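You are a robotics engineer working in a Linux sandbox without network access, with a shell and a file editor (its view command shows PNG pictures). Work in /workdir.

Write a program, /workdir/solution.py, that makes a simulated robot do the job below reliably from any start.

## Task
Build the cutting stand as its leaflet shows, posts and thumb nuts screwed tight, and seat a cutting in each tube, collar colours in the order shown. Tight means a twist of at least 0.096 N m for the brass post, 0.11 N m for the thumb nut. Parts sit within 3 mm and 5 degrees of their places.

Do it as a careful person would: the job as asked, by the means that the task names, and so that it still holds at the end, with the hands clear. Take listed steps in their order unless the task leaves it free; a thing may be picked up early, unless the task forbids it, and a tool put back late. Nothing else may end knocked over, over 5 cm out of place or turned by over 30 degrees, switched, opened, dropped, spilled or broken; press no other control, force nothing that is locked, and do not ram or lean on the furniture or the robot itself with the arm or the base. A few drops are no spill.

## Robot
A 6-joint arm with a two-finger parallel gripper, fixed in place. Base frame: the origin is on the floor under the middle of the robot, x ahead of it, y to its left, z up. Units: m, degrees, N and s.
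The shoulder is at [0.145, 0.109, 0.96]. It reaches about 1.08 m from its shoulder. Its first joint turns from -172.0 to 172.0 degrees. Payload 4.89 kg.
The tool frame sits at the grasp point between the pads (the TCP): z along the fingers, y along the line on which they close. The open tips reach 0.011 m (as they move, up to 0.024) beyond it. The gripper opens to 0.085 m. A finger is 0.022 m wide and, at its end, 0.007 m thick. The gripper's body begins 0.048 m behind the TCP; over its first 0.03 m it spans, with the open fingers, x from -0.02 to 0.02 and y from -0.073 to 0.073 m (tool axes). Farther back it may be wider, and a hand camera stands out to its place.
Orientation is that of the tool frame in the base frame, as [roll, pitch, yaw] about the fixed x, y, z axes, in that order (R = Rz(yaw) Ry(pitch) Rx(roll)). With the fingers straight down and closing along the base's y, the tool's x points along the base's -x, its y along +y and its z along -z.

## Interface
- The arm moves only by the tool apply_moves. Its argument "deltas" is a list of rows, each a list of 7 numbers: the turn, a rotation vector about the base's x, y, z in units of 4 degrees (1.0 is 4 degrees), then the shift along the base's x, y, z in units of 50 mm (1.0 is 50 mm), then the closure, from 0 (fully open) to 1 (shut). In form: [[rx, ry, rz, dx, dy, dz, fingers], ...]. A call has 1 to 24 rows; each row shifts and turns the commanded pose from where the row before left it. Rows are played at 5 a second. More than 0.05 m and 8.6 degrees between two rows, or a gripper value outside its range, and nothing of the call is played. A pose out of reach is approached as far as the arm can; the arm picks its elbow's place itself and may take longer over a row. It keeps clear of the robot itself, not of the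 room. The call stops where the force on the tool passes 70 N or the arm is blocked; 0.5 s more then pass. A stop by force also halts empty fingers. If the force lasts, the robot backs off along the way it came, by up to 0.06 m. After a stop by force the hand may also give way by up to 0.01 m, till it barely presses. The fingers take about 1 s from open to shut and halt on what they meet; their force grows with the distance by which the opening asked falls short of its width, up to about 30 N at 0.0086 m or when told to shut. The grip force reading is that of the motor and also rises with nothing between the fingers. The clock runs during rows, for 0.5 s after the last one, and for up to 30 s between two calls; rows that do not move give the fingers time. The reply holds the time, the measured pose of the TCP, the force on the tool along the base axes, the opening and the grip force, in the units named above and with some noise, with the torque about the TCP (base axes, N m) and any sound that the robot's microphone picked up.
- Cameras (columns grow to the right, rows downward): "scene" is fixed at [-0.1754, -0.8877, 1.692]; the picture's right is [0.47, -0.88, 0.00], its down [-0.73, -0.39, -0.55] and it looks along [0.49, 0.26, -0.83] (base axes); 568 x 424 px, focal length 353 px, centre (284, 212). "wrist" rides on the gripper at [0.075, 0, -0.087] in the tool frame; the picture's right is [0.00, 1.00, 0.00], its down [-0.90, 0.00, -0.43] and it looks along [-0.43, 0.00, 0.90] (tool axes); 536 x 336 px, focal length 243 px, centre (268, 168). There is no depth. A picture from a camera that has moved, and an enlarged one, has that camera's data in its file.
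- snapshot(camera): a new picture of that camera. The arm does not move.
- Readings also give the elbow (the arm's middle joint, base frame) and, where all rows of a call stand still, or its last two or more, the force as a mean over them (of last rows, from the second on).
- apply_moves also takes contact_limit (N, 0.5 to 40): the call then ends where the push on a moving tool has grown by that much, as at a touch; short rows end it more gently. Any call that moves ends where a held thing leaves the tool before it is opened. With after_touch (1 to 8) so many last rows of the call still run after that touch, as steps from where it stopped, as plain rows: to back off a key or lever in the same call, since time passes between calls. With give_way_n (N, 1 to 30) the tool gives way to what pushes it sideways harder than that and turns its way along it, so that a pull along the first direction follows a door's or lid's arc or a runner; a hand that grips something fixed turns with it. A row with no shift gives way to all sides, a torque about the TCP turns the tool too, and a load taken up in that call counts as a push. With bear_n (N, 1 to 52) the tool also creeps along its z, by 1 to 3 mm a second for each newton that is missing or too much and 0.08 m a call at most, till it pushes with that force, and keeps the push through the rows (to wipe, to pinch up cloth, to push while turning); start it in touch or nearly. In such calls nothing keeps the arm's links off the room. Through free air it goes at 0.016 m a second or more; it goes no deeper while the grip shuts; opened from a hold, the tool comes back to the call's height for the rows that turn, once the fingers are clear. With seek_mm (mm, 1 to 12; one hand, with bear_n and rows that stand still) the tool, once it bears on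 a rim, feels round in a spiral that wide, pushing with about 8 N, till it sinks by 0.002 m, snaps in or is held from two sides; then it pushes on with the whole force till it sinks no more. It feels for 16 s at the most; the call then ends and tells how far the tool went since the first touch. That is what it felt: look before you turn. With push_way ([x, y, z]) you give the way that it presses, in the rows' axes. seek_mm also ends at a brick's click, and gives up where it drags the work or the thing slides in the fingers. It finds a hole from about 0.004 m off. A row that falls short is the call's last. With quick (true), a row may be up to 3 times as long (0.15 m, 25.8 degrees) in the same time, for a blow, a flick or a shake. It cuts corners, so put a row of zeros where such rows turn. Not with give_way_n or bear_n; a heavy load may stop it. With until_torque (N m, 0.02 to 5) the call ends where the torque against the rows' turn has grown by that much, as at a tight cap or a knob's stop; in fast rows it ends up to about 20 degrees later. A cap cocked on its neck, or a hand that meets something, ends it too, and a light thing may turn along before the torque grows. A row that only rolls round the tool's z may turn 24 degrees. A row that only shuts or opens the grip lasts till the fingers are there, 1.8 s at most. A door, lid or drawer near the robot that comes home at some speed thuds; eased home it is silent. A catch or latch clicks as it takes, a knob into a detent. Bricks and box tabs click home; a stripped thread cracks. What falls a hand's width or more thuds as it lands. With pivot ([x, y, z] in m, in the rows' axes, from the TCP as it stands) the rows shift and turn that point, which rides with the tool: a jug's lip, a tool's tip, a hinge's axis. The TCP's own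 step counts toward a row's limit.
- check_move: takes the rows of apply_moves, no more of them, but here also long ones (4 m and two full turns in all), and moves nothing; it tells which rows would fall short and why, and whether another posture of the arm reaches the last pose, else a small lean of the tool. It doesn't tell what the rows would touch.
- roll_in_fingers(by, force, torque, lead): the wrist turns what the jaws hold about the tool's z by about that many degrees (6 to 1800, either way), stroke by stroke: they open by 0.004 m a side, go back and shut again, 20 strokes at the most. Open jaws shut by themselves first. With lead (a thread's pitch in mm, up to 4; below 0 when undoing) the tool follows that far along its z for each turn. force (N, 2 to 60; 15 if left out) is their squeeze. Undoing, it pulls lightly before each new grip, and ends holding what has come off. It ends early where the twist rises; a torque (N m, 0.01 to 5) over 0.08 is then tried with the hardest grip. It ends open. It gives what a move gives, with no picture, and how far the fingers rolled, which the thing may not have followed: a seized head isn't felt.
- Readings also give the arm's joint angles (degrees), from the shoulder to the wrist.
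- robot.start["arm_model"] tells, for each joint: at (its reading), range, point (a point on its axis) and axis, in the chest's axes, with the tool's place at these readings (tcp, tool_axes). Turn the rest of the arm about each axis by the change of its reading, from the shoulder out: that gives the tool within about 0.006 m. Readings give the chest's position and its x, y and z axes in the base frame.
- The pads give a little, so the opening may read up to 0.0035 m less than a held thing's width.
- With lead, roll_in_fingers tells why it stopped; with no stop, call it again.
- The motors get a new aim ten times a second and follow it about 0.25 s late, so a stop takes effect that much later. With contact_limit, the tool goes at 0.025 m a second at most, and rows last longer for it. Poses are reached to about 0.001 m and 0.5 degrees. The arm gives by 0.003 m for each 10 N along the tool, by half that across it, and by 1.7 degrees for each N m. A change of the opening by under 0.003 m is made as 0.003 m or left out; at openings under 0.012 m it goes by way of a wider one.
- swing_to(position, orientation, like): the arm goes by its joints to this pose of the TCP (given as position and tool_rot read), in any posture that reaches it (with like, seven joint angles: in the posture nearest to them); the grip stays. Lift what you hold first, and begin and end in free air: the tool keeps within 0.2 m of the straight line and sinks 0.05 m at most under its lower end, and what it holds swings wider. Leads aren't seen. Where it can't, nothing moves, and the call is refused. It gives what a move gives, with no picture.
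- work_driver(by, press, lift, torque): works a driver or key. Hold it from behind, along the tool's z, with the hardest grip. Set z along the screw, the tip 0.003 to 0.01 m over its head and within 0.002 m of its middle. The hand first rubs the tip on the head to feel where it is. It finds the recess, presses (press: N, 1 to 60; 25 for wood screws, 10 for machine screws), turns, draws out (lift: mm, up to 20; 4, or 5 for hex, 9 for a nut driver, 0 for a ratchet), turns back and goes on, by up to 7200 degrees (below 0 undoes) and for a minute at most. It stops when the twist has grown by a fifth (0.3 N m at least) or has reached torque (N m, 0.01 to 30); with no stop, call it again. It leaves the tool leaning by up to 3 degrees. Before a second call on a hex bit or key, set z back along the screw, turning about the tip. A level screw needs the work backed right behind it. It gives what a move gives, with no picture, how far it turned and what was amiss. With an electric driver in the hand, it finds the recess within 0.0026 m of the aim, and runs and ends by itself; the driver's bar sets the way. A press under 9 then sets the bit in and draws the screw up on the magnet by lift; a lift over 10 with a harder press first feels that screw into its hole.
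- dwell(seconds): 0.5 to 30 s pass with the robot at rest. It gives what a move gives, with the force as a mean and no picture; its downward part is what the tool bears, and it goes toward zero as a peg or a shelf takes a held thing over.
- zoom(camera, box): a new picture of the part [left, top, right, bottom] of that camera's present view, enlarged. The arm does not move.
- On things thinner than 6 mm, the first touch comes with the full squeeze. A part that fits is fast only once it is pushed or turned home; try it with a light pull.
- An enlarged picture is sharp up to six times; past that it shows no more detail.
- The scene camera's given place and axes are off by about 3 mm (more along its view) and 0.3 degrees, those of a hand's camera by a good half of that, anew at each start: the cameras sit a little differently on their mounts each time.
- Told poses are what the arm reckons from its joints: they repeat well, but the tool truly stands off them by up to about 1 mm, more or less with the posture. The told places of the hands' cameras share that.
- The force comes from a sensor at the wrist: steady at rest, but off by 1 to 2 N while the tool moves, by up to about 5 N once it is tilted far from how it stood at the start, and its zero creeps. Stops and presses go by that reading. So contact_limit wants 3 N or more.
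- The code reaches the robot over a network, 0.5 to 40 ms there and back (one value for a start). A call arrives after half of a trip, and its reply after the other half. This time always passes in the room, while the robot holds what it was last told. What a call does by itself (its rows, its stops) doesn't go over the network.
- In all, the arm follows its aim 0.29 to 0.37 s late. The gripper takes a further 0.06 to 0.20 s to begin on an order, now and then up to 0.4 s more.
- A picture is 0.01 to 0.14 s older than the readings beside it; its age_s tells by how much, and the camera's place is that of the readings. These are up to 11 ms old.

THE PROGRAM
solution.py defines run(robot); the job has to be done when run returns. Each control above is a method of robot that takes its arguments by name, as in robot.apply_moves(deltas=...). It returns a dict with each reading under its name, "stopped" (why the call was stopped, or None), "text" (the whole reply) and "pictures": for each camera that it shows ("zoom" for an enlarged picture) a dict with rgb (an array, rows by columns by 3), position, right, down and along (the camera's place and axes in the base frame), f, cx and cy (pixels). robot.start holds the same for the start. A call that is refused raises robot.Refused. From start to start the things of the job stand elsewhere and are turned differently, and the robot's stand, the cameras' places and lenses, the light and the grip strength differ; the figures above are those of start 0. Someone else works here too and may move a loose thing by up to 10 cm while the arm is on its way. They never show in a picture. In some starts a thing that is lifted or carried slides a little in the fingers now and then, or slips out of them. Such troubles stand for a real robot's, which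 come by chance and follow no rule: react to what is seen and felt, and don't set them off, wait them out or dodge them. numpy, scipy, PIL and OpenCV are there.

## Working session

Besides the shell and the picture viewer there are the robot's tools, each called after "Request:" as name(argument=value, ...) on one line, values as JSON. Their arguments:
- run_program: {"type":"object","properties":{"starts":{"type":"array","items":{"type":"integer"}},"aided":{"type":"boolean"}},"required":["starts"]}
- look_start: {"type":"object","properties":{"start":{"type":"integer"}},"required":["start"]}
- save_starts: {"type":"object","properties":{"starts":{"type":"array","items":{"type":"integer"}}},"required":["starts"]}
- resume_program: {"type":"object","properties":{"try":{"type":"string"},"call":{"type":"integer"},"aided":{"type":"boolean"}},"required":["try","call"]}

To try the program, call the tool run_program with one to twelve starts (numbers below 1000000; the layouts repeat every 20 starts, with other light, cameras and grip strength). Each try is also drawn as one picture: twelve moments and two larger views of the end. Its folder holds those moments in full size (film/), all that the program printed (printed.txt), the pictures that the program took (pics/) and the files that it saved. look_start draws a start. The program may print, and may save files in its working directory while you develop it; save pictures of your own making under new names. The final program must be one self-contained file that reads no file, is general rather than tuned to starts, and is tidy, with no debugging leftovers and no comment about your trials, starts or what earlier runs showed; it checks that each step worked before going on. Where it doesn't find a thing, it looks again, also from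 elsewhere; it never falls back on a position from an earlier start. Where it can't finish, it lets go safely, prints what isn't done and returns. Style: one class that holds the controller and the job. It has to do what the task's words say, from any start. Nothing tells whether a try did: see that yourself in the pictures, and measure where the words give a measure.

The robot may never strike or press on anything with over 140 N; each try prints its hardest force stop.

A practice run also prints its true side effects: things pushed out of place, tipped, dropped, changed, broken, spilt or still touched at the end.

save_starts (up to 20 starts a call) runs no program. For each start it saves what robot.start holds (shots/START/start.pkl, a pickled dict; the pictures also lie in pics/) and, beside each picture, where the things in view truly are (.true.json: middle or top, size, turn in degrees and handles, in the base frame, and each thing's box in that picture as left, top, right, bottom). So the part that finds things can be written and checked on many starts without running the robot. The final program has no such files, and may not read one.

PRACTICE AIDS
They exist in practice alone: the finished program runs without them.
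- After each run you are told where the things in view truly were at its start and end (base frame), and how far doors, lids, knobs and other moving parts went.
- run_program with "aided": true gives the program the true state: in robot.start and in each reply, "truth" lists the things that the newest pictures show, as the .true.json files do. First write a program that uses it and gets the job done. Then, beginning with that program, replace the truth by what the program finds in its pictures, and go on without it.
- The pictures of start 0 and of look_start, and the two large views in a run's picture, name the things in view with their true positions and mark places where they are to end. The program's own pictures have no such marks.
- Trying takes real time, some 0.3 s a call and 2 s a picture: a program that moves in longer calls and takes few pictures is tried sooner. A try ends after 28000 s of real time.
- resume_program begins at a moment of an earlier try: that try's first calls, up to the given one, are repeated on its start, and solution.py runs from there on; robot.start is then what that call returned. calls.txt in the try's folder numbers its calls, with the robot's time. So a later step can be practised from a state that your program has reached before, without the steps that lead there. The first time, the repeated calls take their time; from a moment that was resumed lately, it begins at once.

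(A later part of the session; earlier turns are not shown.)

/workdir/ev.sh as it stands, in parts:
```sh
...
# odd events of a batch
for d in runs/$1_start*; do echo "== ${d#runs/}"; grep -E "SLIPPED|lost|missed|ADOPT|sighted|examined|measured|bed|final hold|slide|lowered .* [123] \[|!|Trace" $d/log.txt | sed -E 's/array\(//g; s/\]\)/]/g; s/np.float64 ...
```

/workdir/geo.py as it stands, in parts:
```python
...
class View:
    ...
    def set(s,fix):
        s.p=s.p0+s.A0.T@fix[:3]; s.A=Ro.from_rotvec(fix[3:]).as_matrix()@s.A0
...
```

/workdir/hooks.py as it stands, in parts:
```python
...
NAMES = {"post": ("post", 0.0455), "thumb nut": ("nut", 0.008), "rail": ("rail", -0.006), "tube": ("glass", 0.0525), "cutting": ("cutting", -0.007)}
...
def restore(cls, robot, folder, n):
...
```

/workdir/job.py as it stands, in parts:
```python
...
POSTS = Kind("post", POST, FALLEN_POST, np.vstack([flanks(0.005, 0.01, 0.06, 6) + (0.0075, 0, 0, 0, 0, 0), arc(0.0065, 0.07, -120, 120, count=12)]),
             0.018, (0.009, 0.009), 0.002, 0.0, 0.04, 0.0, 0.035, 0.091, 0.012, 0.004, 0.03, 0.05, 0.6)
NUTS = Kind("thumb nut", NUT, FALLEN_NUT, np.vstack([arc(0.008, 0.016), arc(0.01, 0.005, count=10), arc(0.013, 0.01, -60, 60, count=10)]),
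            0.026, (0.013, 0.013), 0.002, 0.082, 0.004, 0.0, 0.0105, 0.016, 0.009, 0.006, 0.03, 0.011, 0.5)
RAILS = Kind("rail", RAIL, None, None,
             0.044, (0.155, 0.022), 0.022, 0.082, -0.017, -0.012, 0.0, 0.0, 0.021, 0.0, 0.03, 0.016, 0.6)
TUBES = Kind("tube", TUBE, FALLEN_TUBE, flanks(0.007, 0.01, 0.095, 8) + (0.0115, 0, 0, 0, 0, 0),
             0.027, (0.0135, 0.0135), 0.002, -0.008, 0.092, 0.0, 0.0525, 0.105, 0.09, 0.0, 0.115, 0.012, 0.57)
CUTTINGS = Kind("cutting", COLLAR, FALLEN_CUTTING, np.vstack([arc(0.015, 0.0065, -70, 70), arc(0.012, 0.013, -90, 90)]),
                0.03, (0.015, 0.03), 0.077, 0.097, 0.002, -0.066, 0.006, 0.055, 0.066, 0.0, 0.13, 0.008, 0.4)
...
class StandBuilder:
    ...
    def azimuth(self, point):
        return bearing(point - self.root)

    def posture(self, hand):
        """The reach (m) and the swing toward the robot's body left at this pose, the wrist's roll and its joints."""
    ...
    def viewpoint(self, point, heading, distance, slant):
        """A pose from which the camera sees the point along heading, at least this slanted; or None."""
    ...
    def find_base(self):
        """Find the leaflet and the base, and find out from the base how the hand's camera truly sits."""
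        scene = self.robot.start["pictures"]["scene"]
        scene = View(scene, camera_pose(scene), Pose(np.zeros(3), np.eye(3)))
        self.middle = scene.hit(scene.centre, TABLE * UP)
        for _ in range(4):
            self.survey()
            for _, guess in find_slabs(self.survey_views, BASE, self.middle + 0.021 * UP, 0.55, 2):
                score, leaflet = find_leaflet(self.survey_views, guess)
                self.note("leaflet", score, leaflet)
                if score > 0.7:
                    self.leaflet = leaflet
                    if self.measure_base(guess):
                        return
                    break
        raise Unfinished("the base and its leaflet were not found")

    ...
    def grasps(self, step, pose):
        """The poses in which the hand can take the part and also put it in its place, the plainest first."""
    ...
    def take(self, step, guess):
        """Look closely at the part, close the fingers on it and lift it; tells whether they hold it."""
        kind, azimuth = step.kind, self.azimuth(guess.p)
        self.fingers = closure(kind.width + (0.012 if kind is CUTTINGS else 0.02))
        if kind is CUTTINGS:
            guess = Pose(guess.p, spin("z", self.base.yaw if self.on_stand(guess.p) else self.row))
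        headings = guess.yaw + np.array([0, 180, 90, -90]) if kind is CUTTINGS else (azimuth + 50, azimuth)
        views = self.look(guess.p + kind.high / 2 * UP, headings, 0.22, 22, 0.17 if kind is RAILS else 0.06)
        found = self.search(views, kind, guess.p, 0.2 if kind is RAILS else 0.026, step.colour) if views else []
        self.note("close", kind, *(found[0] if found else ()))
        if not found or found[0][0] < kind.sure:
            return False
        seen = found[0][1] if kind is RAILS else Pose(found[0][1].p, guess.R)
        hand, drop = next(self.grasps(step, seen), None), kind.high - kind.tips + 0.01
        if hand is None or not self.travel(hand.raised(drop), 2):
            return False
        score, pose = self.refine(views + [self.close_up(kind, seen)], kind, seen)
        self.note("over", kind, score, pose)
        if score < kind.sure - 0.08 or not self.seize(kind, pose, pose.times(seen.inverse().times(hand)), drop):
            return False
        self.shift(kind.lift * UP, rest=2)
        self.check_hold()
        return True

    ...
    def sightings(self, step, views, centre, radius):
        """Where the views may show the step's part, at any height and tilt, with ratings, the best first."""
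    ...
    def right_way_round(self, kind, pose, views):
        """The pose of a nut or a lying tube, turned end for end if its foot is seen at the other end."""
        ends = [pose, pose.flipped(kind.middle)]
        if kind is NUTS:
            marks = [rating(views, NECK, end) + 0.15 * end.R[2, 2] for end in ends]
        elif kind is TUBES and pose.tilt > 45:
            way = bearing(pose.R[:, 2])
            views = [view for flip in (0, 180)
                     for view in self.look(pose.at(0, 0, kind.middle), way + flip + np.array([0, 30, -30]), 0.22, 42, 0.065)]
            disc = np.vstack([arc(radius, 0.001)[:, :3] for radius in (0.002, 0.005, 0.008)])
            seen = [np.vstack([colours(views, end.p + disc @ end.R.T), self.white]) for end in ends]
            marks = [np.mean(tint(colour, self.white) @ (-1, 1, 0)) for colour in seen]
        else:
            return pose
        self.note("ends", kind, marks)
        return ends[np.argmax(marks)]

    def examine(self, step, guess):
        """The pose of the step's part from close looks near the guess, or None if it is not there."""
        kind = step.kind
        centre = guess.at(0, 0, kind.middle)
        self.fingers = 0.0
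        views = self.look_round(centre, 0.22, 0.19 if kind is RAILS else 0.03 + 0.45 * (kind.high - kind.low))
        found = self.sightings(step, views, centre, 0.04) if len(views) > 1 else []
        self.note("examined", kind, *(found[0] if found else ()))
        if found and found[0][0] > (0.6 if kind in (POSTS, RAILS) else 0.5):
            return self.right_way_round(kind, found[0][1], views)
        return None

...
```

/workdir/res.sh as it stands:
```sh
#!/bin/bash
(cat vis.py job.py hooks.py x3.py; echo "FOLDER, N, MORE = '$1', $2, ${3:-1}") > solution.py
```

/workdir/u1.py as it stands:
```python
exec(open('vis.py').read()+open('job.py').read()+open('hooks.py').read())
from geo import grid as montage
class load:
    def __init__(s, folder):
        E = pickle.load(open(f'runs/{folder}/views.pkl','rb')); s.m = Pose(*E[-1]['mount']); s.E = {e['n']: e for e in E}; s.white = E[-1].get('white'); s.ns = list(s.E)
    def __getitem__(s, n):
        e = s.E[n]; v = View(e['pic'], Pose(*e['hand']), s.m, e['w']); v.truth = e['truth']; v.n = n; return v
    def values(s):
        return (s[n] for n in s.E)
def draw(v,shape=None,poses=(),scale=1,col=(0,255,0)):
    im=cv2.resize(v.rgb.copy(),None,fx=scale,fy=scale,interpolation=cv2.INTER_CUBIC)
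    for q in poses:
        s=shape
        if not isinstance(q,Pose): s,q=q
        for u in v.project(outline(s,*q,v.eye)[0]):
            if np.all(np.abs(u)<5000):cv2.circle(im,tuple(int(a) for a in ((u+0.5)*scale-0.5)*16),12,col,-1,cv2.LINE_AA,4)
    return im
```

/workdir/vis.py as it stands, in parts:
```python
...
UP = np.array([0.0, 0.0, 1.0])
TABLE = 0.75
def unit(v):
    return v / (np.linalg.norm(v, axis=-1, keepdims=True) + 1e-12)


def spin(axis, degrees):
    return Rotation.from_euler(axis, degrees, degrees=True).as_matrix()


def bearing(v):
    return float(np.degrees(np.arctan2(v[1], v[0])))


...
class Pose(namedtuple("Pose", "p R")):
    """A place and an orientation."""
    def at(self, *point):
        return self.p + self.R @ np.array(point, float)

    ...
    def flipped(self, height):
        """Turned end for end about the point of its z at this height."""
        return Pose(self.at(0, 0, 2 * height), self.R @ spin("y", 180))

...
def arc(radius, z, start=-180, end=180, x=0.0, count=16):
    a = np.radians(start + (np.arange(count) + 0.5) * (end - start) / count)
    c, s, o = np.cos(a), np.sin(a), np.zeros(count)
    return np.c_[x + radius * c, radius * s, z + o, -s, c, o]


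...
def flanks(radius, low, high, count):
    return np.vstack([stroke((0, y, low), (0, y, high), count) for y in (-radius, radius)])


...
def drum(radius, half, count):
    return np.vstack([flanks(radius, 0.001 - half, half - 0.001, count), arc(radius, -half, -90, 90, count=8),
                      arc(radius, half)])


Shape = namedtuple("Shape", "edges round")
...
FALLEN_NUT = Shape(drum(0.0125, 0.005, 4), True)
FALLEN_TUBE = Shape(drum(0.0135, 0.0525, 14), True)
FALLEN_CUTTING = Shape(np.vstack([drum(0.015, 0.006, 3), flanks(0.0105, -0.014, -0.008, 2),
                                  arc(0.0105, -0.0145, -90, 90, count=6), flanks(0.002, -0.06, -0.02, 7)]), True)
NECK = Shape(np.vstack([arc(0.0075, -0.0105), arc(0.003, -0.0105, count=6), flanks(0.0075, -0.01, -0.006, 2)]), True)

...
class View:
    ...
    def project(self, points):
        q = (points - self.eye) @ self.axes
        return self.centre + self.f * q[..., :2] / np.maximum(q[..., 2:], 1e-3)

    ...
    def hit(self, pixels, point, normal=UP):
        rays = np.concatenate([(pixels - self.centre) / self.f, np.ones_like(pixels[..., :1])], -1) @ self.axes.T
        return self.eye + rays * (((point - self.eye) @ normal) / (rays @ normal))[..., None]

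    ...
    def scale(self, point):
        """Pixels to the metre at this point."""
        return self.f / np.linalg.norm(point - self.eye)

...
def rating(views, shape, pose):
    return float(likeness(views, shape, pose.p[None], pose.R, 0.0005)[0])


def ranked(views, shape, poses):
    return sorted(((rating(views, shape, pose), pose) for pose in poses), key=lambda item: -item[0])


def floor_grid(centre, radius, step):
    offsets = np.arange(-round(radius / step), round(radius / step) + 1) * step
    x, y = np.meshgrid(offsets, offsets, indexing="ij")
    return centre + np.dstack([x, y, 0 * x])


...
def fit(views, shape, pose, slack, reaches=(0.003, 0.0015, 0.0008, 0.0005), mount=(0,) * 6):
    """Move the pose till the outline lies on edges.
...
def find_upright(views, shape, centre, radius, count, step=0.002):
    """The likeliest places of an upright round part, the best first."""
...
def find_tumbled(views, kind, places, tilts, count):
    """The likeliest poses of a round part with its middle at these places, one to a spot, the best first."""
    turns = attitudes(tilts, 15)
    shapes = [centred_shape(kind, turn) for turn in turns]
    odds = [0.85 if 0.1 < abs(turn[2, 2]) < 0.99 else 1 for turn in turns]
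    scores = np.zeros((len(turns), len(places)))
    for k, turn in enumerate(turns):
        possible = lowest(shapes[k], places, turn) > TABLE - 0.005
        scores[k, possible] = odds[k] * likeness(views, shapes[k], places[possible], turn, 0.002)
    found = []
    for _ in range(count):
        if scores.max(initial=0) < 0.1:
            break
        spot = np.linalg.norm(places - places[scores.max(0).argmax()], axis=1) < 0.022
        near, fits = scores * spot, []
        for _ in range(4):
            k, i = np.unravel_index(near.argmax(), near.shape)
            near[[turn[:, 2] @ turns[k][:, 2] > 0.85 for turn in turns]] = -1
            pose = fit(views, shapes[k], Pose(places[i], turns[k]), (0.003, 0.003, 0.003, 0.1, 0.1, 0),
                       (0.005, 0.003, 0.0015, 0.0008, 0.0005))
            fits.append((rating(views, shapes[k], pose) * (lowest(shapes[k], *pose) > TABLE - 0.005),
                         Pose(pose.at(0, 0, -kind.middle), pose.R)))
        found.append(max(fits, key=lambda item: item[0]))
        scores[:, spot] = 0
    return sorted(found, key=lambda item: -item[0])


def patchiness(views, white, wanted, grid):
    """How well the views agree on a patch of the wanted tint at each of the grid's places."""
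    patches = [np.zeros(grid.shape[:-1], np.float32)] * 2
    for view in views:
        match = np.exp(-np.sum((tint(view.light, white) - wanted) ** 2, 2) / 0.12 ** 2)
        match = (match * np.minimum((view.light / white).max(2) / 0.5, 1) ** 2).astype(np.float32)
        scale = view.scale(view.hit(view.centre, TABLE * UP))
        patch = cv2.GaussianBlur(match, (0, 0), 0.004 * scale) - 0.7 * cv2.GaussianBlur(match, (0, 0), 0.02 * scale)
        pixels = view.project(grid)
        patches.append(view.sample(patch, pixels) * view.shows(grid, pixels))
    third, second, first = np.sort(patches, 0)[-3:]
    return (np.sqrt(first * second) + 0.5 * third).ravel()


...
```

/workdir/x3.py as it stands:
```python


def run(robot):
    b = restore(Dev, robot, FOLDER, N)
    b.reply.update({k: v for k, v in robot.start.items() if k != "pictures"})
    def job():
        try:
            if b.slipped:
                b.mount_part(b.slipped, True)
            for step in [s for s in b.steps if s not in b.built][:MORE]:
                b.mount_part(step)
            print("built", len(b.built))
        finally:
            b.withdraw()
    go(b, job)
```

```bash
cd /workdir && sed -n '/STATE 3/,$p' runs/029_start137/log.txt | grep -v -E "TRUTH|rolled|twist|held|stand" | sed -E 's/array\(//g; s/\]\)/]/g; s/np.float64//g; s/  +/ /g' | cut -c1-220 | head -40; grep stock runs/029_start137/log.txt | grep nut | head -1 | cut -c1-300
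```

```text
133 STATE 3 
133 433.5 close thumb nut
135 437.6 close thumb nut 0.845 [ 0.1 -0.7148 0.7735] yaw 0.0 tilt 0.0 ERR [ 0. 0.2 -0.5] tyaw -134.0 ttilt 0
137 441.1 over thumb nut 0.843 [ 0.1 -0.7146 0.7735] yaw 0.0 tilt 0.0 ERR [-0. 0.4 -0.5] tyaw -134.0 ttilt 0
145 449.7 grip thumb nut 0.026 41.600 [0.6, -0.2, 0.6]
157 464.7 lowered thumb nut 0 [-0.0003 -0.0002 0.0059] [0.6, -0.2, -2.6] True
159 472.1 started 0.000 [0.4, 0.1, -1.4] 147.200
167 643.7 placed thumb nut 0.885 [ 0.443 -0.4442 0.8535] yaw -140.0 tilt 0.0 ERR [-0. -0.2 -0.5] tyaw -94.0 ttilt 0 [-0.6 0.4 0. ]
167 STATE 4 
179 660.2 stock ('thumb nut', None) [(0.8, [ 0.0355, -0.6518, 0.7735])]
179 660.2 close thumb nut
179 660.2 sighted []
189 703.4 stock ('thumb nut', None) [(0.75, [ 0.035 , -0.6523, 0.7735]), (0.4, [ 0.6543, -0.2165, 0.7735])]
189 703.4 close thumb nut
191 711.9 close thumb nut
191 711.9 sighted [((0.41), [ 0.541, -0.266, 0.866], 8)]
199 745.8 examined thumb nut
209 767.3 stock ('thumb nut', None) [(0.76, [ 0.0352, -0.6525, 0.7735])]
209 767.3 close thumb nut
209 767.3 sighted [((0.48), [ 0.431, -0.443, 0.868], 3)]
217 807.4 examined thumb nut
33 65.7 stock ('thumb nut', None) [(0.8, array([ 0.1002, -0.7155,  0.7735])), (0.7, array([ 0.0354, -0.6525,  0.7735]))]
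```

```bash
cd /workdir && cat > v5.py <<'E'
exec(open('u1.py').read())
A=load('029_start133'); B=load('029_start139')
def crop(v,p,h=0.025):
    c=v.project(np.array([p]))[0].astype(int); r=int(h*v.scale(np.array(p)))
    im=cv2.copyMakeBorder(v.rgb,r,r,r,r,0)[c[1]:c[1]+2*r,c[0]:c[0]+2*r]
    return cv2.resize(im,(250,250),interpolation=cv2.INTER_CUBIC)
ims=[crop(A[n],[.412,-.572,.758]) for n in (224,226,228,230,234)]+[crop(B[n],[.17,-.961,.782]) for n in (205,207,209,211,213)]+[crop(A[n],[.1707,-.856,.782]) for n in (182,184)]
montage(ims,5,'tmp.png')
E
python v5.py
```

```text
(no output)
```

View /workdir/tmp.png

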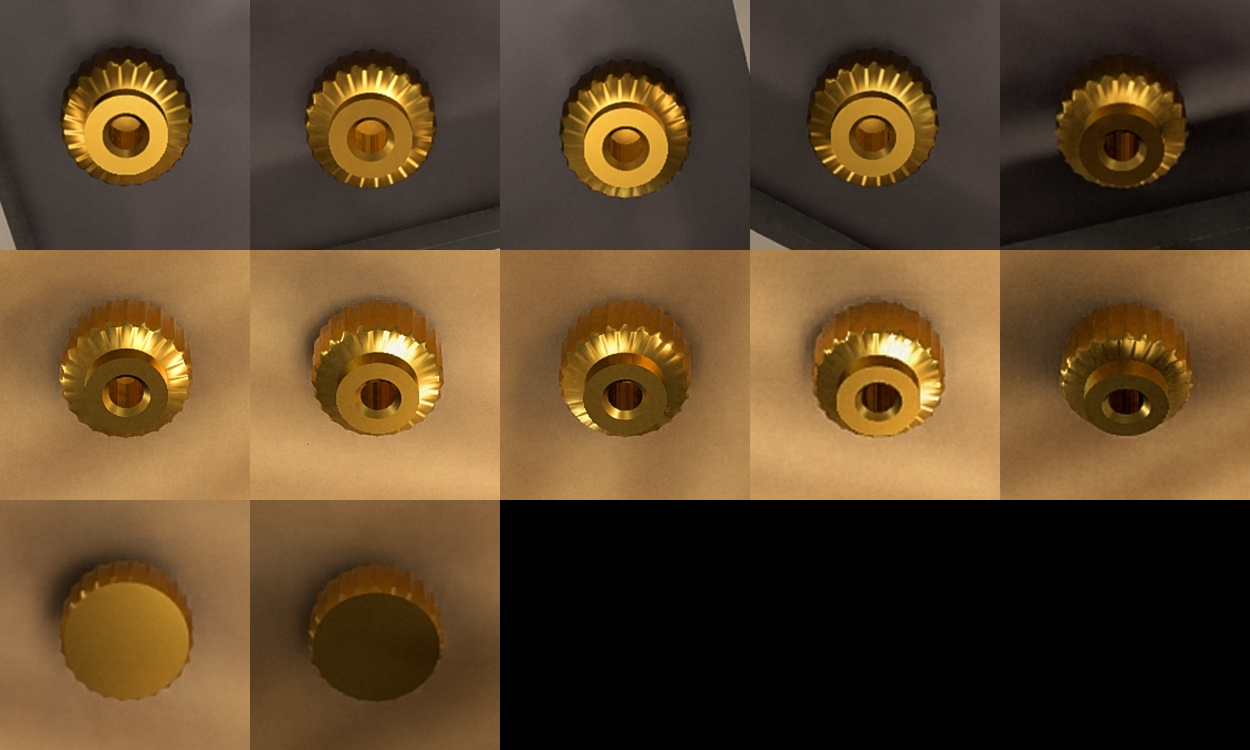

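```bash
cd /workdir && cat > v6.py <<'E'
exec(open('u1.py').read())
import glob
seen=set()
for d in sorted(glob.glob('runs/029_start*')+glob.glob('runs/025_start*'),key=lambda d:int(d.split('start')[1])):
    f=d[5:]; S=pickle.load(open(f'{d}/states.pkl','rb'))
    if not S: continue
    b=restore(Dev,None,f,min(S)); out=[]
    for kind,pose in b.homes:
        az=b.azimuth(pose.p)
        if kind is CUTTINGS: continue
        ok=[int(h) for h in (50,0,-50,-100,180) if b.viewpoint(pose.p+kind.high/2*UP,az+h,0.22,22) is not None]
        step=next(s for s in b.steps if s.kind is kind)
        g=next(b.grasps(step,pose),None)
        if ok[:1]!=[50] or g is None or g.tilt<179: out.append(f"{kind.name[:4]} az{az:.0f} {ok} "+("NONE" if g is None else f"lean{180-g.tilt:.0f} sw{b.posture(g).swing:.1f}"))
    print(f,b.root.round(3),*out,sep=' | ')
E
python v6.py
```

```text
025_start121 | [0.06 0.   0.96]
025_start122 | [ 0.06 -0.    0.96]
025_start123 | [0.06 0.   0.96]
025_start124 | [0.06 0.   0.96]
025_start125 | [ 0.06 -0.    0.96] | tube az-51 [-50] NONE
025_start126 | [ 0.06 -0.    0.96]
025_start127 | [0.06 0.   0.96]
025_start128 | [0.06 0.   0.96]
025_start129 | [0.06 0.   0.96]
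025_start130 | [ 0.06 -0.    0.96]
025_start131 | [ 0.06 -0.    0.96] | tube az-41 [-50] NONE
029_start132 | [0.06 0.   0.96]
029_start133 | [ 0.06 -0.    0.96] | tube az-49 [50, 0, -50] lean16 sw61.9
029_start134 | [0.06 0.   0.96]
029_start135 | [0.06 0.   0.96] | thum az-90 [50, 0, -50] lean20 sw20.9
029_start136 | [ 0.06 -0.    0.96]
029_start137 | [ 0.06 -0.    0.96] | thum az-92 [-50, -100] lean0 sw6.1
029_start138 | [ 0.06 -0.    0.96] | thum az-91 [0, -50, -100] lean0 sw7.2
029_start139 | [ 0.06 -0.    0.96] | thum az-85 [50, 0, -50] lean12 sw26.7 | post az-81 [50, 0, -50] lean16 sw30.8
```

```bash
cd /workdir && python - <<'E'
s=open('vis.py').read()
def rep(a,b,n=1):
    global s
    assert s.count(a)==n,(a,s.count(a))
    s=s.replace(a,b)
rep("NECK = Shape(np.vstack([arc(0.0075, -0.0105), arc(0.003, -0.0105, count=6), flanks(0.0075, -0.01, -0.006, 2)]), True)",
    "NECK = Shape(np.vstack([arc(0.008, 0), arc(0.0038, 0, count=10)]), True)")
open('vis.py','w').write(s)
s=open('job.py').read()
rep("else (azimuth + 50, azimuth)","else azimuth + np.array([50, 0, -50, -100])")
open('job.py','w').write(s)
E
cat > v5.py <<'E'
exec(open('u1.py').read())
A=load('029_start133'); B=load('029_start139')
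for V,c in (([A[n] for n in (162,164,166,168)],[.412,-.572,.766]),([A[n] for n in (224,226,228,230)],[.412,-.572,.766]),([B[n] for n in (205,207,209)],[.17,-.961,.79])):
    p=Pose(np.array(c),spin('y',180))
    for r,h in ((.0078,.0036),(.008,.0038),(.0082,.004),(.0085,.004),(.0082,.003)):
        sh=Shape(np.vstack([arc(r,0),arc(h,0,count=10)]),True)
        q=fit(V,sh,p,(.002,.002,.002,0,0,0),(.002,.001,.0005)); print((r,h),round(rating(V,sh,q),2),((q.p-p.p)*1000).round(1),end='; ')
    print()
    places=np.array([floor_grid(np.array(c)+(0,0,z),.012,.004) for z in (-.017,-.011,-.005)]).reshape(-1,3)
    s,q=find_tumbled(V,NUTS,places,(0,20,45,73,90,107,135,179),1)[0]; print('tumbled',round(s,2),q.p,round(q.tilt),[round(rating(V,NECK,e),2) for e in (q,q.flipped(.0105))])
for v,c in ((A[232],[.411,-.572,.7613]),(B[211],[.17,-.961,.7855]),(B[211],[.17,-.961,.79]),(A[182],[.1707,-.856,.79]),(A[184],[.1707,-.856,.79])):
    print([(round(s,2)) for s,q in find_upright([v],NECK,np.array(c),.006,1,.001)],end=' ')
E
python v5.py
```

```text
(0.0078, 0.0036) 0.69 [-1.4 -0.4  0.3]; (0.008, 0.0038) 0.68 [-1.2 -0.4  0.4]; (0.0082, 0.004) 0.68 [-1.2 -0.4  0.8]; (0.0085, 0.004) 0.76 [-1.2 -0.4 -1.4]; (0.0082, 0.003) 0.57 [-1.1 -0.3  0.3]; 
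tumbled 0.6 [ 0.4091 -0.5718  0.7647] 161 [0.38, 0.14]
(0.0078, 0.0036) 0.68 [-1.4 -0.5  0.5]; (0.008, 0.0038) 0.67 [-1.2 -0.5  0.5]; (0.0082, 0.004) 0.69 [-1.1 -0.5  0.3]; (0.0085, 0.004) 0.73 [-1.3 -0.3 -1.1]; (0.0082, 0.003) 0.55 [-1.1 -0.5  0.2]; 
tumbled 0.69 [ 0.4094 -0.5723  0.7642] 160 [0.42, 0.16]
(0.0078, 0.0036) 0.54 [ 0.   0.6 -0.5]; (0.008, 0.0038) 0.5 [0.2 0.8 0.1]; (0.0082, 0.004) 0.54 [-0.2  0.5  1.2]; (0.0085, 0.004) 0.5 [-0.2  0.9  1.8]; (0.0082, 0.003) 0.57 [0.  0.2 0.4]; 
tumbled 0.78 [ 0.1699 -0.9609  0.7695] 0 [0.19, 0.5]
[0.72] [0.74] [0.72] [0.24] [0.19] 
```

```bash
cd /workdir && python - <<'E'
s=open('vis.py').read()
def rep(a,b,n=1):
    global s
    assert s.count(a)==n,(a,s.count(a))
    s=s.replace(a,b)
rep('''def patchiness(''','''def find_upended_nut(views, top):
    """The pose of a nut that stands on its cap and shows its neck near this point, or None."""
    for _, neck in find_upright(views, NECK, top, 0.006, 1, 0.001):
        neck = fit(views, NECK, neck, (0.002, 0.002, 0.002, 0, 0, 0), (0.002, 0.001, 0.0005))
        if rating(views, NECK, neck) > 0.42:
            return neck.flipped(0)
    return None


def patchiness(''')
open('vis.py','w').write(s)
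s=open('job.py').read()
rep('''        if kind is NUTS:
            marks =''','''        if kind is NUTS:
            if upended := find_upended_nut(views, pose.at(0, 0, kind.middle) + kind.middle * UP):
                return upended
            marks =''')
rep('''        if not found or found[0][0] < kind.sure:
            return False
''','''        if not found or found[0][0] < kind.sure or kind is NUTS and find_upended_nut(views, found[0][1].at(0, 0, 0.02)):
            return False
''')
open('job.py','w').write(s)
E
cat > v5.py <<'E'
exec(open('u1.py').read())
import re,glob
A=load('029_start133'); B=load('029_start139')
for V,c in (([A[n] for n in (162,164,166,168)],[.4114,-.572,.767]),([A[n] for n in (224,226,228,230)],[.412,-.572,.763]),([B[n] for n in (205,207,209)],[.17,-.961,.7905]),([A[232]],[.411,-.5723,.7653]),([B[211]],[.1703,-.9608,.7895])):
    q=find_upended_nut(V,np.array(c)); print(q and (q.p,q.tilt))
out=[]
for d in glob.glob('runs/025_start*')+glob.glob('runs/022_start*'):
    L=load(d[5:])
    for line in open(d+'/log.txt'):
        m=re.match(r'(\d+) \S+ close thumb nut \S+ \[(.*?)\]',line)
        if m:
            V=[L[int(m[1])]]; top=np.array(m[2].split(),float)+.02*UP
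            out.append(max([rating(V,NECK,fit(V,NECK,q,(.002,.002,.002,0,0,0),(.002,.001,.0005))) for s,q in find_upright(V,NECK,top,.006,1,.001)],default=0))
print(len(out),np.sort(out)[::-1][:12].round(2))
E
python v5.py
```

```text
(array([ 0.4108, -0.5724,  0.7664]), 180.0)
(array([ 0.4108, -0.5725,  0.7665]), 180.0)
(array([ 0.1701, -0.9602,  0.7897]), 180.0)
(array([ 0.4103, -0.5724,  0.7681]), 180.0)
(array([ 0.1644, -0.9564,  0.8012]), 180.0)
49 [0.28 0.25 0.25 0.24 0.23 0.23 0.21 0.21 0.21 0.21 0.2  0.2 ]
```

```bash
cd /workdir && for s in 132 134 135 136 138; do echo "== $s"; grep -E "DROPPED|sighted|examined|bed|final hold|ends|missed|lowered .* [123] \[" runs/029_start$s/log.txt | sed -E 's/array\(//g; s/\]\)/]/g; s/np.float64//g; s/  +/ /g; s/^([0-9]+) [0-9]+\.[0-9] /\1 /' | cut -c1-150 | head -15; done
```

```text
== 132
81 lowered post 1 [-0.0006 0.0007 0.0042] [-2.2, 2.2, -1.0] True
157 DROPPED thumb nut 0.874 [ 0.3258 -0.7208 0.9631]
184 sighted [((0.82), [ 0.184, -0.764, 0.773], 4), ((0.82), [ 0.189, -0.76 , 0.792], 144), ((0.74), [ 0.18 , -0.773, 0.77 ], 34)]
192 examined thumb nut 0.773 [ 0.1848 -0.7635 0.7743] yaw 0.0 tilt 0.7 ERR [-0.2 -0.4 0.3] tyaw -146.0 ttilt 0
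192 ends thumb nut [(0.2824644696437823), (-0.0527878540767196)]
270 lowered tube 1 [0.0003 0.0002 0.0001] [-0.3, 0.3, 0.1] True
310 DROPPED tube 0.796 [ 0.404 -0.6356 1.0506]
337 sighted [((0.2), [ 0.331, -0.716, 0.839], 44)]
389 sighted [((0.43), [ 0.521, -0.486, 0.83 ], 20), ((0.42), [ 0.069, -1.04 , 0.772], 90)]
397 examined tube 0.283 [ 0.5016 -0.4967 0.7603] yaw -79.8 tilt 15.1 way -65 ERR [18.3 47.9 -5. ] tyaw 130.0 ttilt 0
403 examined tube 0.326 [ 0.0553 -1.1474 0.7756] yaw -135.1 tilt 90.8 way 45 ERR [-288.5 -449.4 -42.2] tyaw 132.0 ttilt 0
413 sighted []
429 sighted [((0.51), [ 0.848, -0.318, 0.782], 42), ((0.47), [ 0.447, -0.617, 0.841], 41), ((0.46), [ 0.782, -0.363, 0.87 ], 138), ((0.44), [ 0.062, -
437 examined tube
445 examined tube 0.210 [ 0.8193 -0.3649 0.8063] yaw -0.1 tilt 4.1 ERR [327.1 190.2 42.7] tyaw 130.0 ttilt 0
== 134
133 DROPPED thumb nut 0.903 [ 0.2797 -0.6631 0.9638]
164 sighted [((0.63), [ 0.184, -0.846, 0.795], 32), ((0.53), [ 0.182, -0.846, 0.798], 38)]
172 examined thumb nut
222 sighted [((0.36), [ 0.271, -0.673, 0.867], 36)]
230 examined thumb nut
240 sighted [((0.34), [ 0.264, -0.67 , 0.871], 45)]
248 examined thumb nut
260 sighted [((0.51), [ 0.357, -1.018, 0.815], 133), ((0.48), [ 0.36 , -1.045, 0.798], 135), ((0.46), [ 0.346, -0.986, 0.83 ], 133), ((0.43), [ 0.386,
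266 examined thumb nut
272 examined thumb nut
278 examined thumb nut
282 examined thumb nut
== 135
100 DROPPED rail 0.765 [ 0.2669 -0.7363 0.959 ]
110 sighted [(0.94, [ 0.224, -0.812, 0.761], 0), (0.57, [ 0.322, -0.704, 0.772], 2), (0.28, [ 0.377, -0.505, 0.806], 10), (0.27, [ 0.482, -0.529, 0.80
118 examined rail 0.947 [ 0.2241 -0.8124 0.7619] yaw 114.8 tilt 0.2
118 final hold rail 0.000
295 DROPPED tube 0.582 [ 0.3699 -0.682 1.0511]
305 sighted [((0.52), [ 0.382, -0.509, 0.793], 110), ((0.36), [ 0.362, -0.609, 0.807], 107), ((0.27), [ 0.36 , -0.609, 0.911], 137)]
313 examined tube 0.337 [ 0.4009 -0.5076 0.764 ] yaw 75.5 tilt 90.1 way -104 ERR [ 3.3 0.4 -13.1] tyaw 2.0 ttilt 73
357 sighted [((0.36), [ 0.336, -0.714, 0.837], 43), ((0.36), [ 0.382, -0.603, 0.761], 46), ((0.29), [ 0.734, -0.427, 0.716], 21), ((0.25), [ 0.556, -0
365 examined tube
373 examined tube 0.342 [ 0.3762 -0.6099 0.763 ] yaw 75.9 tilt 89.4 way 77 ERR [ 3.1 0.2 -13.5] tyaw 2.0 ttilt 73
381 examined tube 0.253 [ 0.6942 -0.4751 0.8066] yaw 120.0 tilt 21.6 way 115 ERR [301. 101.4 78.4] tyaw 2.0 ttilt 73
393 sighted [((0.57), [ 0.338, -0.673, 0.837], 40), ((0.53), [ 0.33 , -0.756, 0.839], 42), ((0.47), [ 0.393, -0.518, 0.773], 47), ((0.45), [ 0.342, -0
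401 examined tube
409 examined tube
417 examined tube 0.053 [ 0.4036 -0.6084 0.7927] yaw -70.2 tilt 103.5 way 108 ERR [ 2.7 -0.9 3.5] tyaw 2.0 ttilt 73
== 136
106 DROPPED rail 0.417 [ 0.2739 -0.657 0.9586]
116 sighted [(0.78, [ 0.216, -0.699, 0.793], 10), (0.56, [ 0.427, -0.545, 0.772], 2), (0.56, [ 0.427, -0.545, 0.772], 2), (0.14, [ 0.438, -0.773, 0.81
124 examined rail 0.808 [ 0.2159 -0.699 0.7929] yaw 133.0 tilt 9.3 ERR [-0.3 -0.5 -1. ] tyaw -47.0 ttilt 11
124 final hold rail 0.000
295 DROPPED tube 0.469 [ 0.4805 -0.4955 1.0512]
305 sighted [((0.58), [ 0.615, -0.521, 0.761], 88), ((0.39), [ 0.613, -0.515, 0.764], 66), ((0.33), [ 0.623, -0.521, 0.805], 110), ((0.29), [ 0.422, -
313 examined tube 0.639 [ 0.5638 -0.4298 0.7637] yaw 119.5 tilt 90.8 way -61 ERR [ 0.3 -0.7 -0.1] tyaw 29.0 ttilt 90
315 ends tube [(0.17825216663127041), (0.11623806734474337)]
315 bed tube [ 0.3204 -0.5305 0.7635] 60.000 15.000
339 examined tube 0.617 [ 0.3717 -0.4406 0.7626] yaw 59.8 tilt 90.4 way -120 ERR [ 0.2 -0.9 -0.7] tyaw 150.0 ttilt 90
344 ends tube [(0.11666950798526253), (0.19760511154981003)]
344 final hold tube 45.000
406 DROPPED cutting 0.731 [ 0.5223 -0.4457 1.0265]
437 sighted [((0.52), [ 0.549, -0.311, 0.807], 9), ((0.32), [ 0.358, -0.692, 0.823], 18)]
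445 examined cutting 0.619 [ 0.5468 -0.3145 0.8189] yaw -116.7 tilt 138.7 way 56 ERR [-0.8 -0.3 1.1] tyaw 63.0 ttilt 139
== 138
49 DROPPED post 0.499 [ 0.3163 -0.5416 0.9988]
59 sighted [((0.7), [ 0.255, -0.574, 0.772], 0)]
67 examined post 0.828 [ 0.2542 -0.5741 0.7731] yaw 0.0 tilt 0.1 ERR [0.2 0. 1.6] tyaw -148.0 ttilt 0
226 DROPPED tube 0.506 [ 0.4129 -0.3961 1.0505]
236 sighted [((0.32), [ 0.302, -0.394, 0.766], 70), ((0.24), [ 0.312, -0.379, 0.844], 136), ((0.21), [ 0.374, -0.344, 0.768], 39), ((0.18), [ 0.38 , -
245 examined tube 0.436 [ 0.2953 -0.3959 0.7606] yaw 29.9 tilt 89.1 way 30 ERR [-1.2 0.2 -2.6] tyaw 120.0 ttilt 90
306 lowered tube 1 [ 0.0001 -0.0002 0. ] [-0.1, -0.1, 0.1] True
372 sighted [((0.4), [ 0.654, -0.271, 0.908], 136), ((0.34), [ 0.362, -0.353, 0.714], 3), ((0.32), [ 0.243, -0.396, 0.868], 132), ((0.25), [ 0.298, -0
381 examined tube
389 examined tube 0.511 [ 0.296 -0.3971 0.7606] yaw 30.3 tilt 89.0 way 31 ERR [-0.8 -0.4 -2.5] tyaw 120.0 ttilt 90
395 ends tube [(0.11377862372349218), (0.1544257119758842)]
395 final hold tube 45.000
418 lowered tube 1 [ 0.0003 -0.0011 0.0006] [0.2, -3.8, -1.1] True
499 DROPPED cutting 0.684 [ 0.3516 -0.4795 1.0269]
509 sighted [((0.51), [ 0.428, -0.417, 0.765], 92)]
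```

```bash
cd /workdir && cat > v7.py <<'E'
exec(open('u1.py').read())
A=load('029_start135'); B=load('029_start138')
V=[A[n] for n in (307,309,311,313)]; W=[B[n] for n in B.ns if 237<=n<=245]
c=np.array([.385,-.559,.777])
res=ranked(V,FALLEN_TUBE,[fit(V,FALLEN_TUBE,Pose(c,spin('z',w)@spin('y',t)),(.003,.003,.003,.1,.1,0),(.005,.003,.0015,.0008,.0005)) for w in (76,-104) for t in (73,107)])
print([(round(s,2),q.p,round(q.tilt),round(bearing(q.R[:,2]))) for s,q in res])
montage([draw(v,FALLEN_TUBE,[res[0][1]] if k%2 else []) for k,v in enumerate(V)]+[w.rgb for w in W[:2]],3,'tmp.png')
E
python v7.py
```

```text
[(0.22, array([ 0.3854, -0.5587,  0.7787]), 113, -100), (0.22, array([ 0.3854, -0.5587,  0.7787]), 67, 80), (0.17, array([ 0.3846, -0.5591,  0.7754]), 76, -105), (0.17, array([ 0.3846, -0.5591,  0.7754]), 104, 75)]
```

View /workdir/tmp.png

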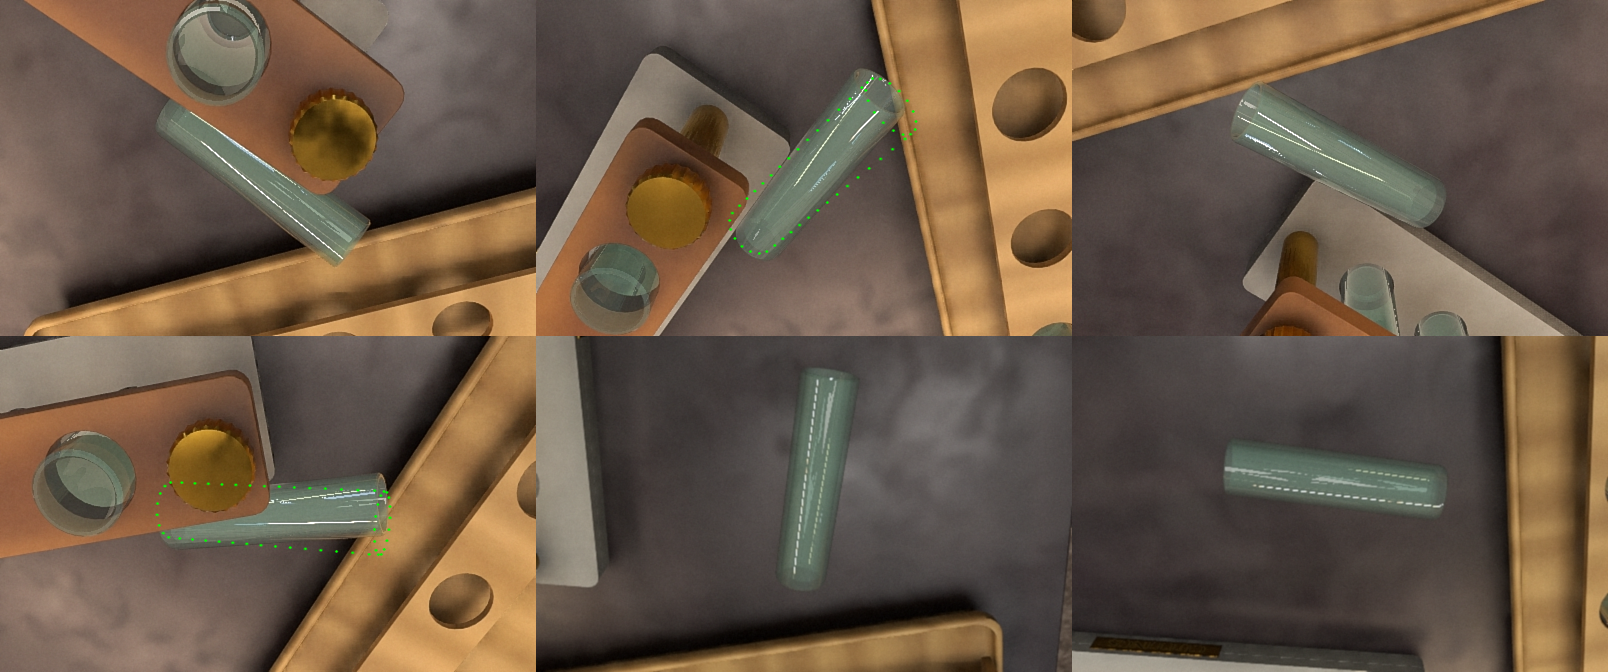

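```bash
cd /workdir && cat > v7.py <<'E'
exec(open('u1.py').read())
A=load('029_start135'); B=load('029_start138'); C=load('029_start136')
def case(L,n):
    V=[L[k] for k in L.ns if n-7<=k<=n]
    t=[t for v in V for t in v.truth if 'glass' in t['name'] and t['tilt']>30][0]
    return V,t
cases=[case(A,313),case(A,373),case(B,245),case(B,389),case(C,313),case(C,339)]
def shape(r,h,e):
    return Shape(np.vstack([flanks(r,0.006-h,h-0.006,14),arc(e,-h,-90,90,count=8),arc(e,h)]),True)
for r,h,e in ((.0135,.0525,.0135),(.0128,.0525,.0128),(.012,.052,.012),(.0128,.052,.011),(.012,.051,.010)):
    out=[]
    for V,t in cases:
        sh=shape(r,h,e); c=np.array(t['centre'])
        s,q=ranked(V,sh,[fit(V,sh,Pose(c,spin('z',t['yaw']+w)@spin('y',t['tilt'])),(.003,.003,.003,.1,.1,0),(.003,.0015,.0008,.0005)) for w in (90,-90)])[0]
        out.append(f"{s:.2f} dz{1000*(q.p-c)[2]:.1f} t{q.tilt:.0f}")
    print((r,h,e),*out,sep=' | ')
E
python v7.py
```

```text
(0.0135, 0.0525, 0.0135) | 0.42 dz-0.8 t71 | 0.40 dz-1.3 t72 | 0.44 dz-2.4 t89 | 0.52 dz-2.4 t89 | 0.59 dz-0.0 t89 | 0.62 dz-0.6 t90
(0.0128, 0.0525, 0.0128) | 0.51 dz0.7 t71 | 0.48 dz0.7 t70 | 0.48 dz-2.4 t89 | 0.58 dz-1.6 t90 | 0.59 dz-1.2 t93 | 0.70 dz-0.8 t91
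(0.012, 0.052, 0.012) | 0.51 dz0.6 t72 | 0.49 dz0.6 t73 | 0.50 dz0.2 t90 | 0.51 dz1.2 t89 | 0.58 dz0.9 t87 | 0.68 dz0.8 t90
(0.0128, 0.052, 0.011) | 0.49 dz1.1 t72 | 0.49 dz1.7 t73 | 0.52 dz1.1 t90 | 0.59 dz1.1 t90 | 0.64 dz0.9 t88 | 0.73 dz1.3 t90
(0.012, 0.051, 0.01) | 0.35 dz2.2 t74 | 0.36 dz4.4 t74 | 0.47 dz0.7 t89 | 0.52 dz3.2 t91 | 0.54 dz1.5 t86 | 0.55 dz0.9 t91
```

```bash
cd /workdir && python - <<'E'
s=open('vis.py').read()
def rep(a,b,n=1):
    global s
    assert s.count(a)==n,(a,s.count(a))
    s=s.replace(a,b)
rep("FALLEN_TUBE = Shape(drum(0.0135, 0.0525, 14), True)","FALLEN_TUBE = Shape(np.vstack([flanks(0.0127, -0.046, 0.046, 14), arc(0.0115, -0.052, -90, 90, count=8),\n                               arc(0.0115, 0.052)]), True)")
rep('''        for _ in range(4):
            k, i = np.unravel_index''','''        for _ in range(8):
            k, i = np.unravel_index''')
rep("turns[k][:, 2] > 0.85 for turn","turns[k][:, 2] > 0.97 for turn")
open('vis.py','w').write(s)
s=open('job.py').read()
rep("found[0][0] > (0.6 if kind in (POSTS, RAILS) else 0.5):","found[0][0] > {POSTS: 0.6, RAILS: 0.6, TUBES: 0.42}.get(kind, 0.5):")
open('job.py','w').write(s)
E
cat > v8.py <<'E'
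exec(open('u1.py').read())
import re
def redo(f,which=None):
    L=load(f); S=pickle.load(open(f'runs/{f}/states.pkl','rb'))
    for line in open(f'runs/{f}/log.txt'):
        m=re.match(r'(\d+) \S+ examined (cutting|tube|post|thumb nut)( \S+)?',line)
        if not m or (which and m[2] not in which): continue
        n=int(m[1]); b=restore(Dev,None,f,max(k for k in S if k<=n)); step=b.slipped if b.slipped and b.slipped.kind.name==m[2] else b.steps[len(b.built)]
        ns=[k for k in L.ns if k<=n][-4:]; V=[L[k] for k in ns if L[k].f==L[ns[-1]].f or abs(L[k].f/L[ns[-1]].f-1)<.35]
        A=np.zeros((3,3)); r=np.zeros(3)
        for v in V:
            d=unit(v.hit(np.array(v.rgb.shape[1::-1])/2,TABLE*UP)-v.eye); M=np.eye(3)-np.outer(d,d); A+=M; r+=M@v.eye
        c=np.linalg.lstsq(A,r,rcond=None)[0]; t0=time.time()
        found=b.sightings(step,V,c,.04); name,h=NAMES[m[2]]
        ts=[t for v in V for t in v.truth if name in t['name']]
        if found and ts:
            s,q=found[0]; t=min(ts,key=lambda t:np.linalg.norm(q.at(0,0,h)-t['centre']))
            print(f,n,m[2],'was',m[3],f"now {s:.2f} tilt {q.tilt:.0f} true {t['tilt']} err {((q.at(0,0,h)-t['centre'])*1000).round(0)} {time.time()-t0:.0f}s",flush=True)
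        else: print(f,n,m[2],'was',m[3],'now',found and round(found[0][0],2),flush=True)
for f in sys.argv[1:]: redo(f)
E
(python v8.py 029_start13{2,3,4,5} > o1.txt 2>&1 & python v8.py 029_start13{6,8,9} 025_start12{3,9} 026_start126 > o2.txt 2>&1; wait); cat o1.txt o2.txt | sed 's/_start//; s/  */ /g'
```

```text
029132 192 thumb nut was 0.773 now 0.77 tilt 1 true 0 err [-0. -0. 0.] 6s
029132 397 tube was 0.283 now 0.28 tilt 15 true 0 err [18. 48. -5.] 7s
029132 403 tube was 0.326 now 0.28 tilt 138 true 0 err [-290. -448. -22.] 5s
029132 437 tube was None now 0.32 tilt 132 true 0 err [-1. -0. 59.] 6s
029132 445 tube was 0.210 now 0.21 tilt 4 true 0 err [325. 191. 39.] 7s
029132 452 tube was 0.268 now []
029132 458 tube was 0.292 now 0.33 tilt 87 true 0 err [-291. -451. -41.] 7s
029133 168 thumb nut was 0.666 now 0.67 tilt 148 true 180 err [-1. -2. 3.] 6s
029133 230 thumb nut was 0.771 now 0.74 tilt 178 true 180 err [-1. -0. -0.] 5s
029134 172 thumb nut was None now []
029134 230 thumb nut was None now []
029134 248 thumb nut was None now []
029134 266 thumb nut was None now []
029134 272 thumb nut was None now []
029134 278 thumb nut was None now []
029134 282 thumb nut was None now []
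029135 313 tube was 0.337 now 0.57 tilt 108 true 73 err [-1. 0. 1.] 6s
029135 365 tube was None now []
029135 373 tube was 0.342 now 0.55 tilt 107 true 73 err [-1. 0. 1.] 6s
029135 381 tube was 0.253 now 0.25 tilt 21 true 73 err [301. 102. 78.] 7s
029135 401 tube was None now 0.36 tilt 44 true 0 err [ 19. -13. 7.] 7s
029135 409 tube was None now []
029135 417 tube was 0.053 now 0.54 tilt 108 true 73 err [-1. 0. 1.] 6s
029135 425 tube was 0.227 now 0.29 tilt 93 true 73 err [-65. 197. 38.] 7s
029135 444 tube was 0.287 now 0.55 tilt 107 true 73 err [-1. 0. 1.] 6s
029135 452 tube was 0.229 now 0.25 tilt 20 true 73 err [359. 223. 96.] 7s
029135 452 tube was None now 0.25 tilt 20 true 73 err [359. 223. 96.] 7s
029135 460 tube was 0.195 now 0.23 tilt 7 true 73 err [391. 241. 77.] 7s
029136 313 tube was 0.639 now 0.68 tilt 92 true 90 err [ 0. -0. 1.] 6s
029136 339 tube was 0.617 now 0.60 tilt 89 true 90 err [ 0. -0. -3.] 6s
029136 445 cutting was 0.619 now 0.62 tilt 139 true 139 err [-1. -0. 1.] 7s
029136 467 cutting was 0.694 now 0.69 tilt 89 true 90 err [-1. -1. -1.] 7s
029138 67 post was 0.828 now 0.83 tilt 0 true 0 err [0. 0. 2.] 11s
029138 245 tube was 0.436 now 0.50 tilt 90 true 90 err [-1. 0. 1.] 6s
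029138 381 tube was None now 0.22 tilt 90 true 0 err [234. 236. 20.] 6s
029138 389 tube was 0.511 now 0.59 tilt 90 true 90 err [-1. -0. 1.] 6s
029138 518 cutting was 0.620 now 0.62 tilt 89 true 90 err [-0. -1. -0.] 7s
029138 543 cutting was 0.653 now 0.65 tilt 89 true 90 err [-1. 1. -1.] 7s
029139 209 thumb nut was 0.780 now 0.79 tilt 0 true 180 err [-0. 0. -4.] 4s
025123 301 tube was 0.545 now 0.74 tilt 15 true 15 err [-1. -1. -1.] 6s
025129 94 post was 0.836 now 0.84 tilt 0 true 0 err [1. 1. 1.] 10s
026126 353 cutting was 0.690 now 0.69 tilt 78 true 78 err [-1. -0. 2.] 6s
026126 406 cutting was 0.369 now 0.39 tilt 19 true 0 err [-140. -421. -115.] 5s
026126 414 cutting was 0.692 now 0.69 tilt 78 true 79 err [-2. -0. 1.] 6s
026126 441 cutting was 0.695 now 0.70 tilt 79 true 80 err [-2. -0. 1.] 6s
026126 467 cutting was 0.677 now 0.68 tilt 80 true 80 err [-1. -0. 1.] 6s
026126 486 cutting was 0.682 now 0.68 tilt 80 true 80 err [-2. -1. 0.] 6s
026126 519 cutting was 0.654 now 0.65 tilt 90 true 90 err [-0. -1. 1.] 7s
026126 545 cutting was 0.636 now 0.64 tilt 89 true 90 err [-1. -2. -1.] 7s
026126 602 cutting was 0.532 now 0.76 tilt 20 true 20 err [-2. -1. 0.] 6s
```

```bash
cd /workdir && grep STATE runs/029_start135/log.txt | tail -3; ./res.sh 029_start139 187 0
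```

```text
295 STATE 8 slipped
297 STATE 8 slipped
345 STATE 9 
```

Request:
resume_program(try="029_start139", call=187, aided=true)

```text
start 139: the program ran to its end; ended at 888 s after 92 calls; force stops 0; side effects: none; picture: runs/030_start139/film.png
truly, at the start (base frame, m): stand base middle [0.397, -0.805, 0.767], turned -119.0 degrees; tube rail middle [0.088, -1.015, 0.788], turned -45.0 degrees; glass tube middle [0.431, -0.459, 0.826], turned -135.0 degrees; pothos cutting middle [0.641, -0.512, 0.844], turned -45.0 degrees; glass tube middle [0.475, -0.503, 0.826], turned -135.0 degrees; inch plant cutting middle [0.509, -0.38, 0.843], turned -45.0 degrees; glass tube middle [0.519, -0.546, 0.826], turned -135.0 degrees; mint cutting middle [0.685, -0.555, 0.839], turned -45.0 degrees; glass tube middle [0.562, -0.59, 0.826], turned -135.0 degrees; coleus cutting middle [0.553, -0.424, 0.842], turned -45.0 degrees; glass tube middle [0.606, -0.634, 0.826], turned -135.0 degrees; pilea cutting middle [0.598, -0.466, 0.84], turned -45.0 degrees; brass post middle [0.156, -0.891, 0.819], turned -135.0 degrees; brass post middle [0.219, -0.955, 0.819], turned -135.0 degrees; thumb nut middle [0.083, -0.899, 0.782], turned -135.0 degrees; thumb nut middle [0.147, -0.963, 0.782], turned -135.0 degrees
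truly, at the end (base frame, m): stand base middle [0.365, -0.772, 0.767], turned -133.0 degrees; tube rail middle [0.365, -0.772, 0.848], turned -133.0 degrees; glass tube middle [0.431, -0.459, 0.826], turned -135.0 degrees; pothos cutting middle [0.641, -0.512, 0.844], turned -45.0 degrees; glass tube middle [0.475, -0.503, 0.826], turned -135.0 degrees; inch plant cutting middle [0.509, -0.38, 0.843], turned -45.0 degrees; glass tube middle [0.519, -0.546, 0.826], turned -135.0 degrees; mint cutting middle [0.685, -0.555, 0.839], turned -45.0 degrees; glass tube middle [0.562, -0.59, 0.826], turned -135.0 degrees; coleus cutting middle [0.553, -0.424, 0.842], turned -45.0 degrees; glass tube middle [0.606, -0.634, 0.826], turned -135.0 degrees; pilea cutting middle [0.598, -0.466, 0.84], turned -45.0 degrees; brass post middle [0.462, -0.669, 0.818], turned -95.0 degrees; brass post middle [0.268, -0.874, 0.818], turned -98.0 degrees; thumb nut middle [0.462, -0.669, 0.862], turned -97.0 degrees; thumb nut middle [0.17, -0.961, 0.782], turned 58.0 degrees
CRASH Unfinished('the thumb nut at +141 mm could not be picked up') 4 278
```

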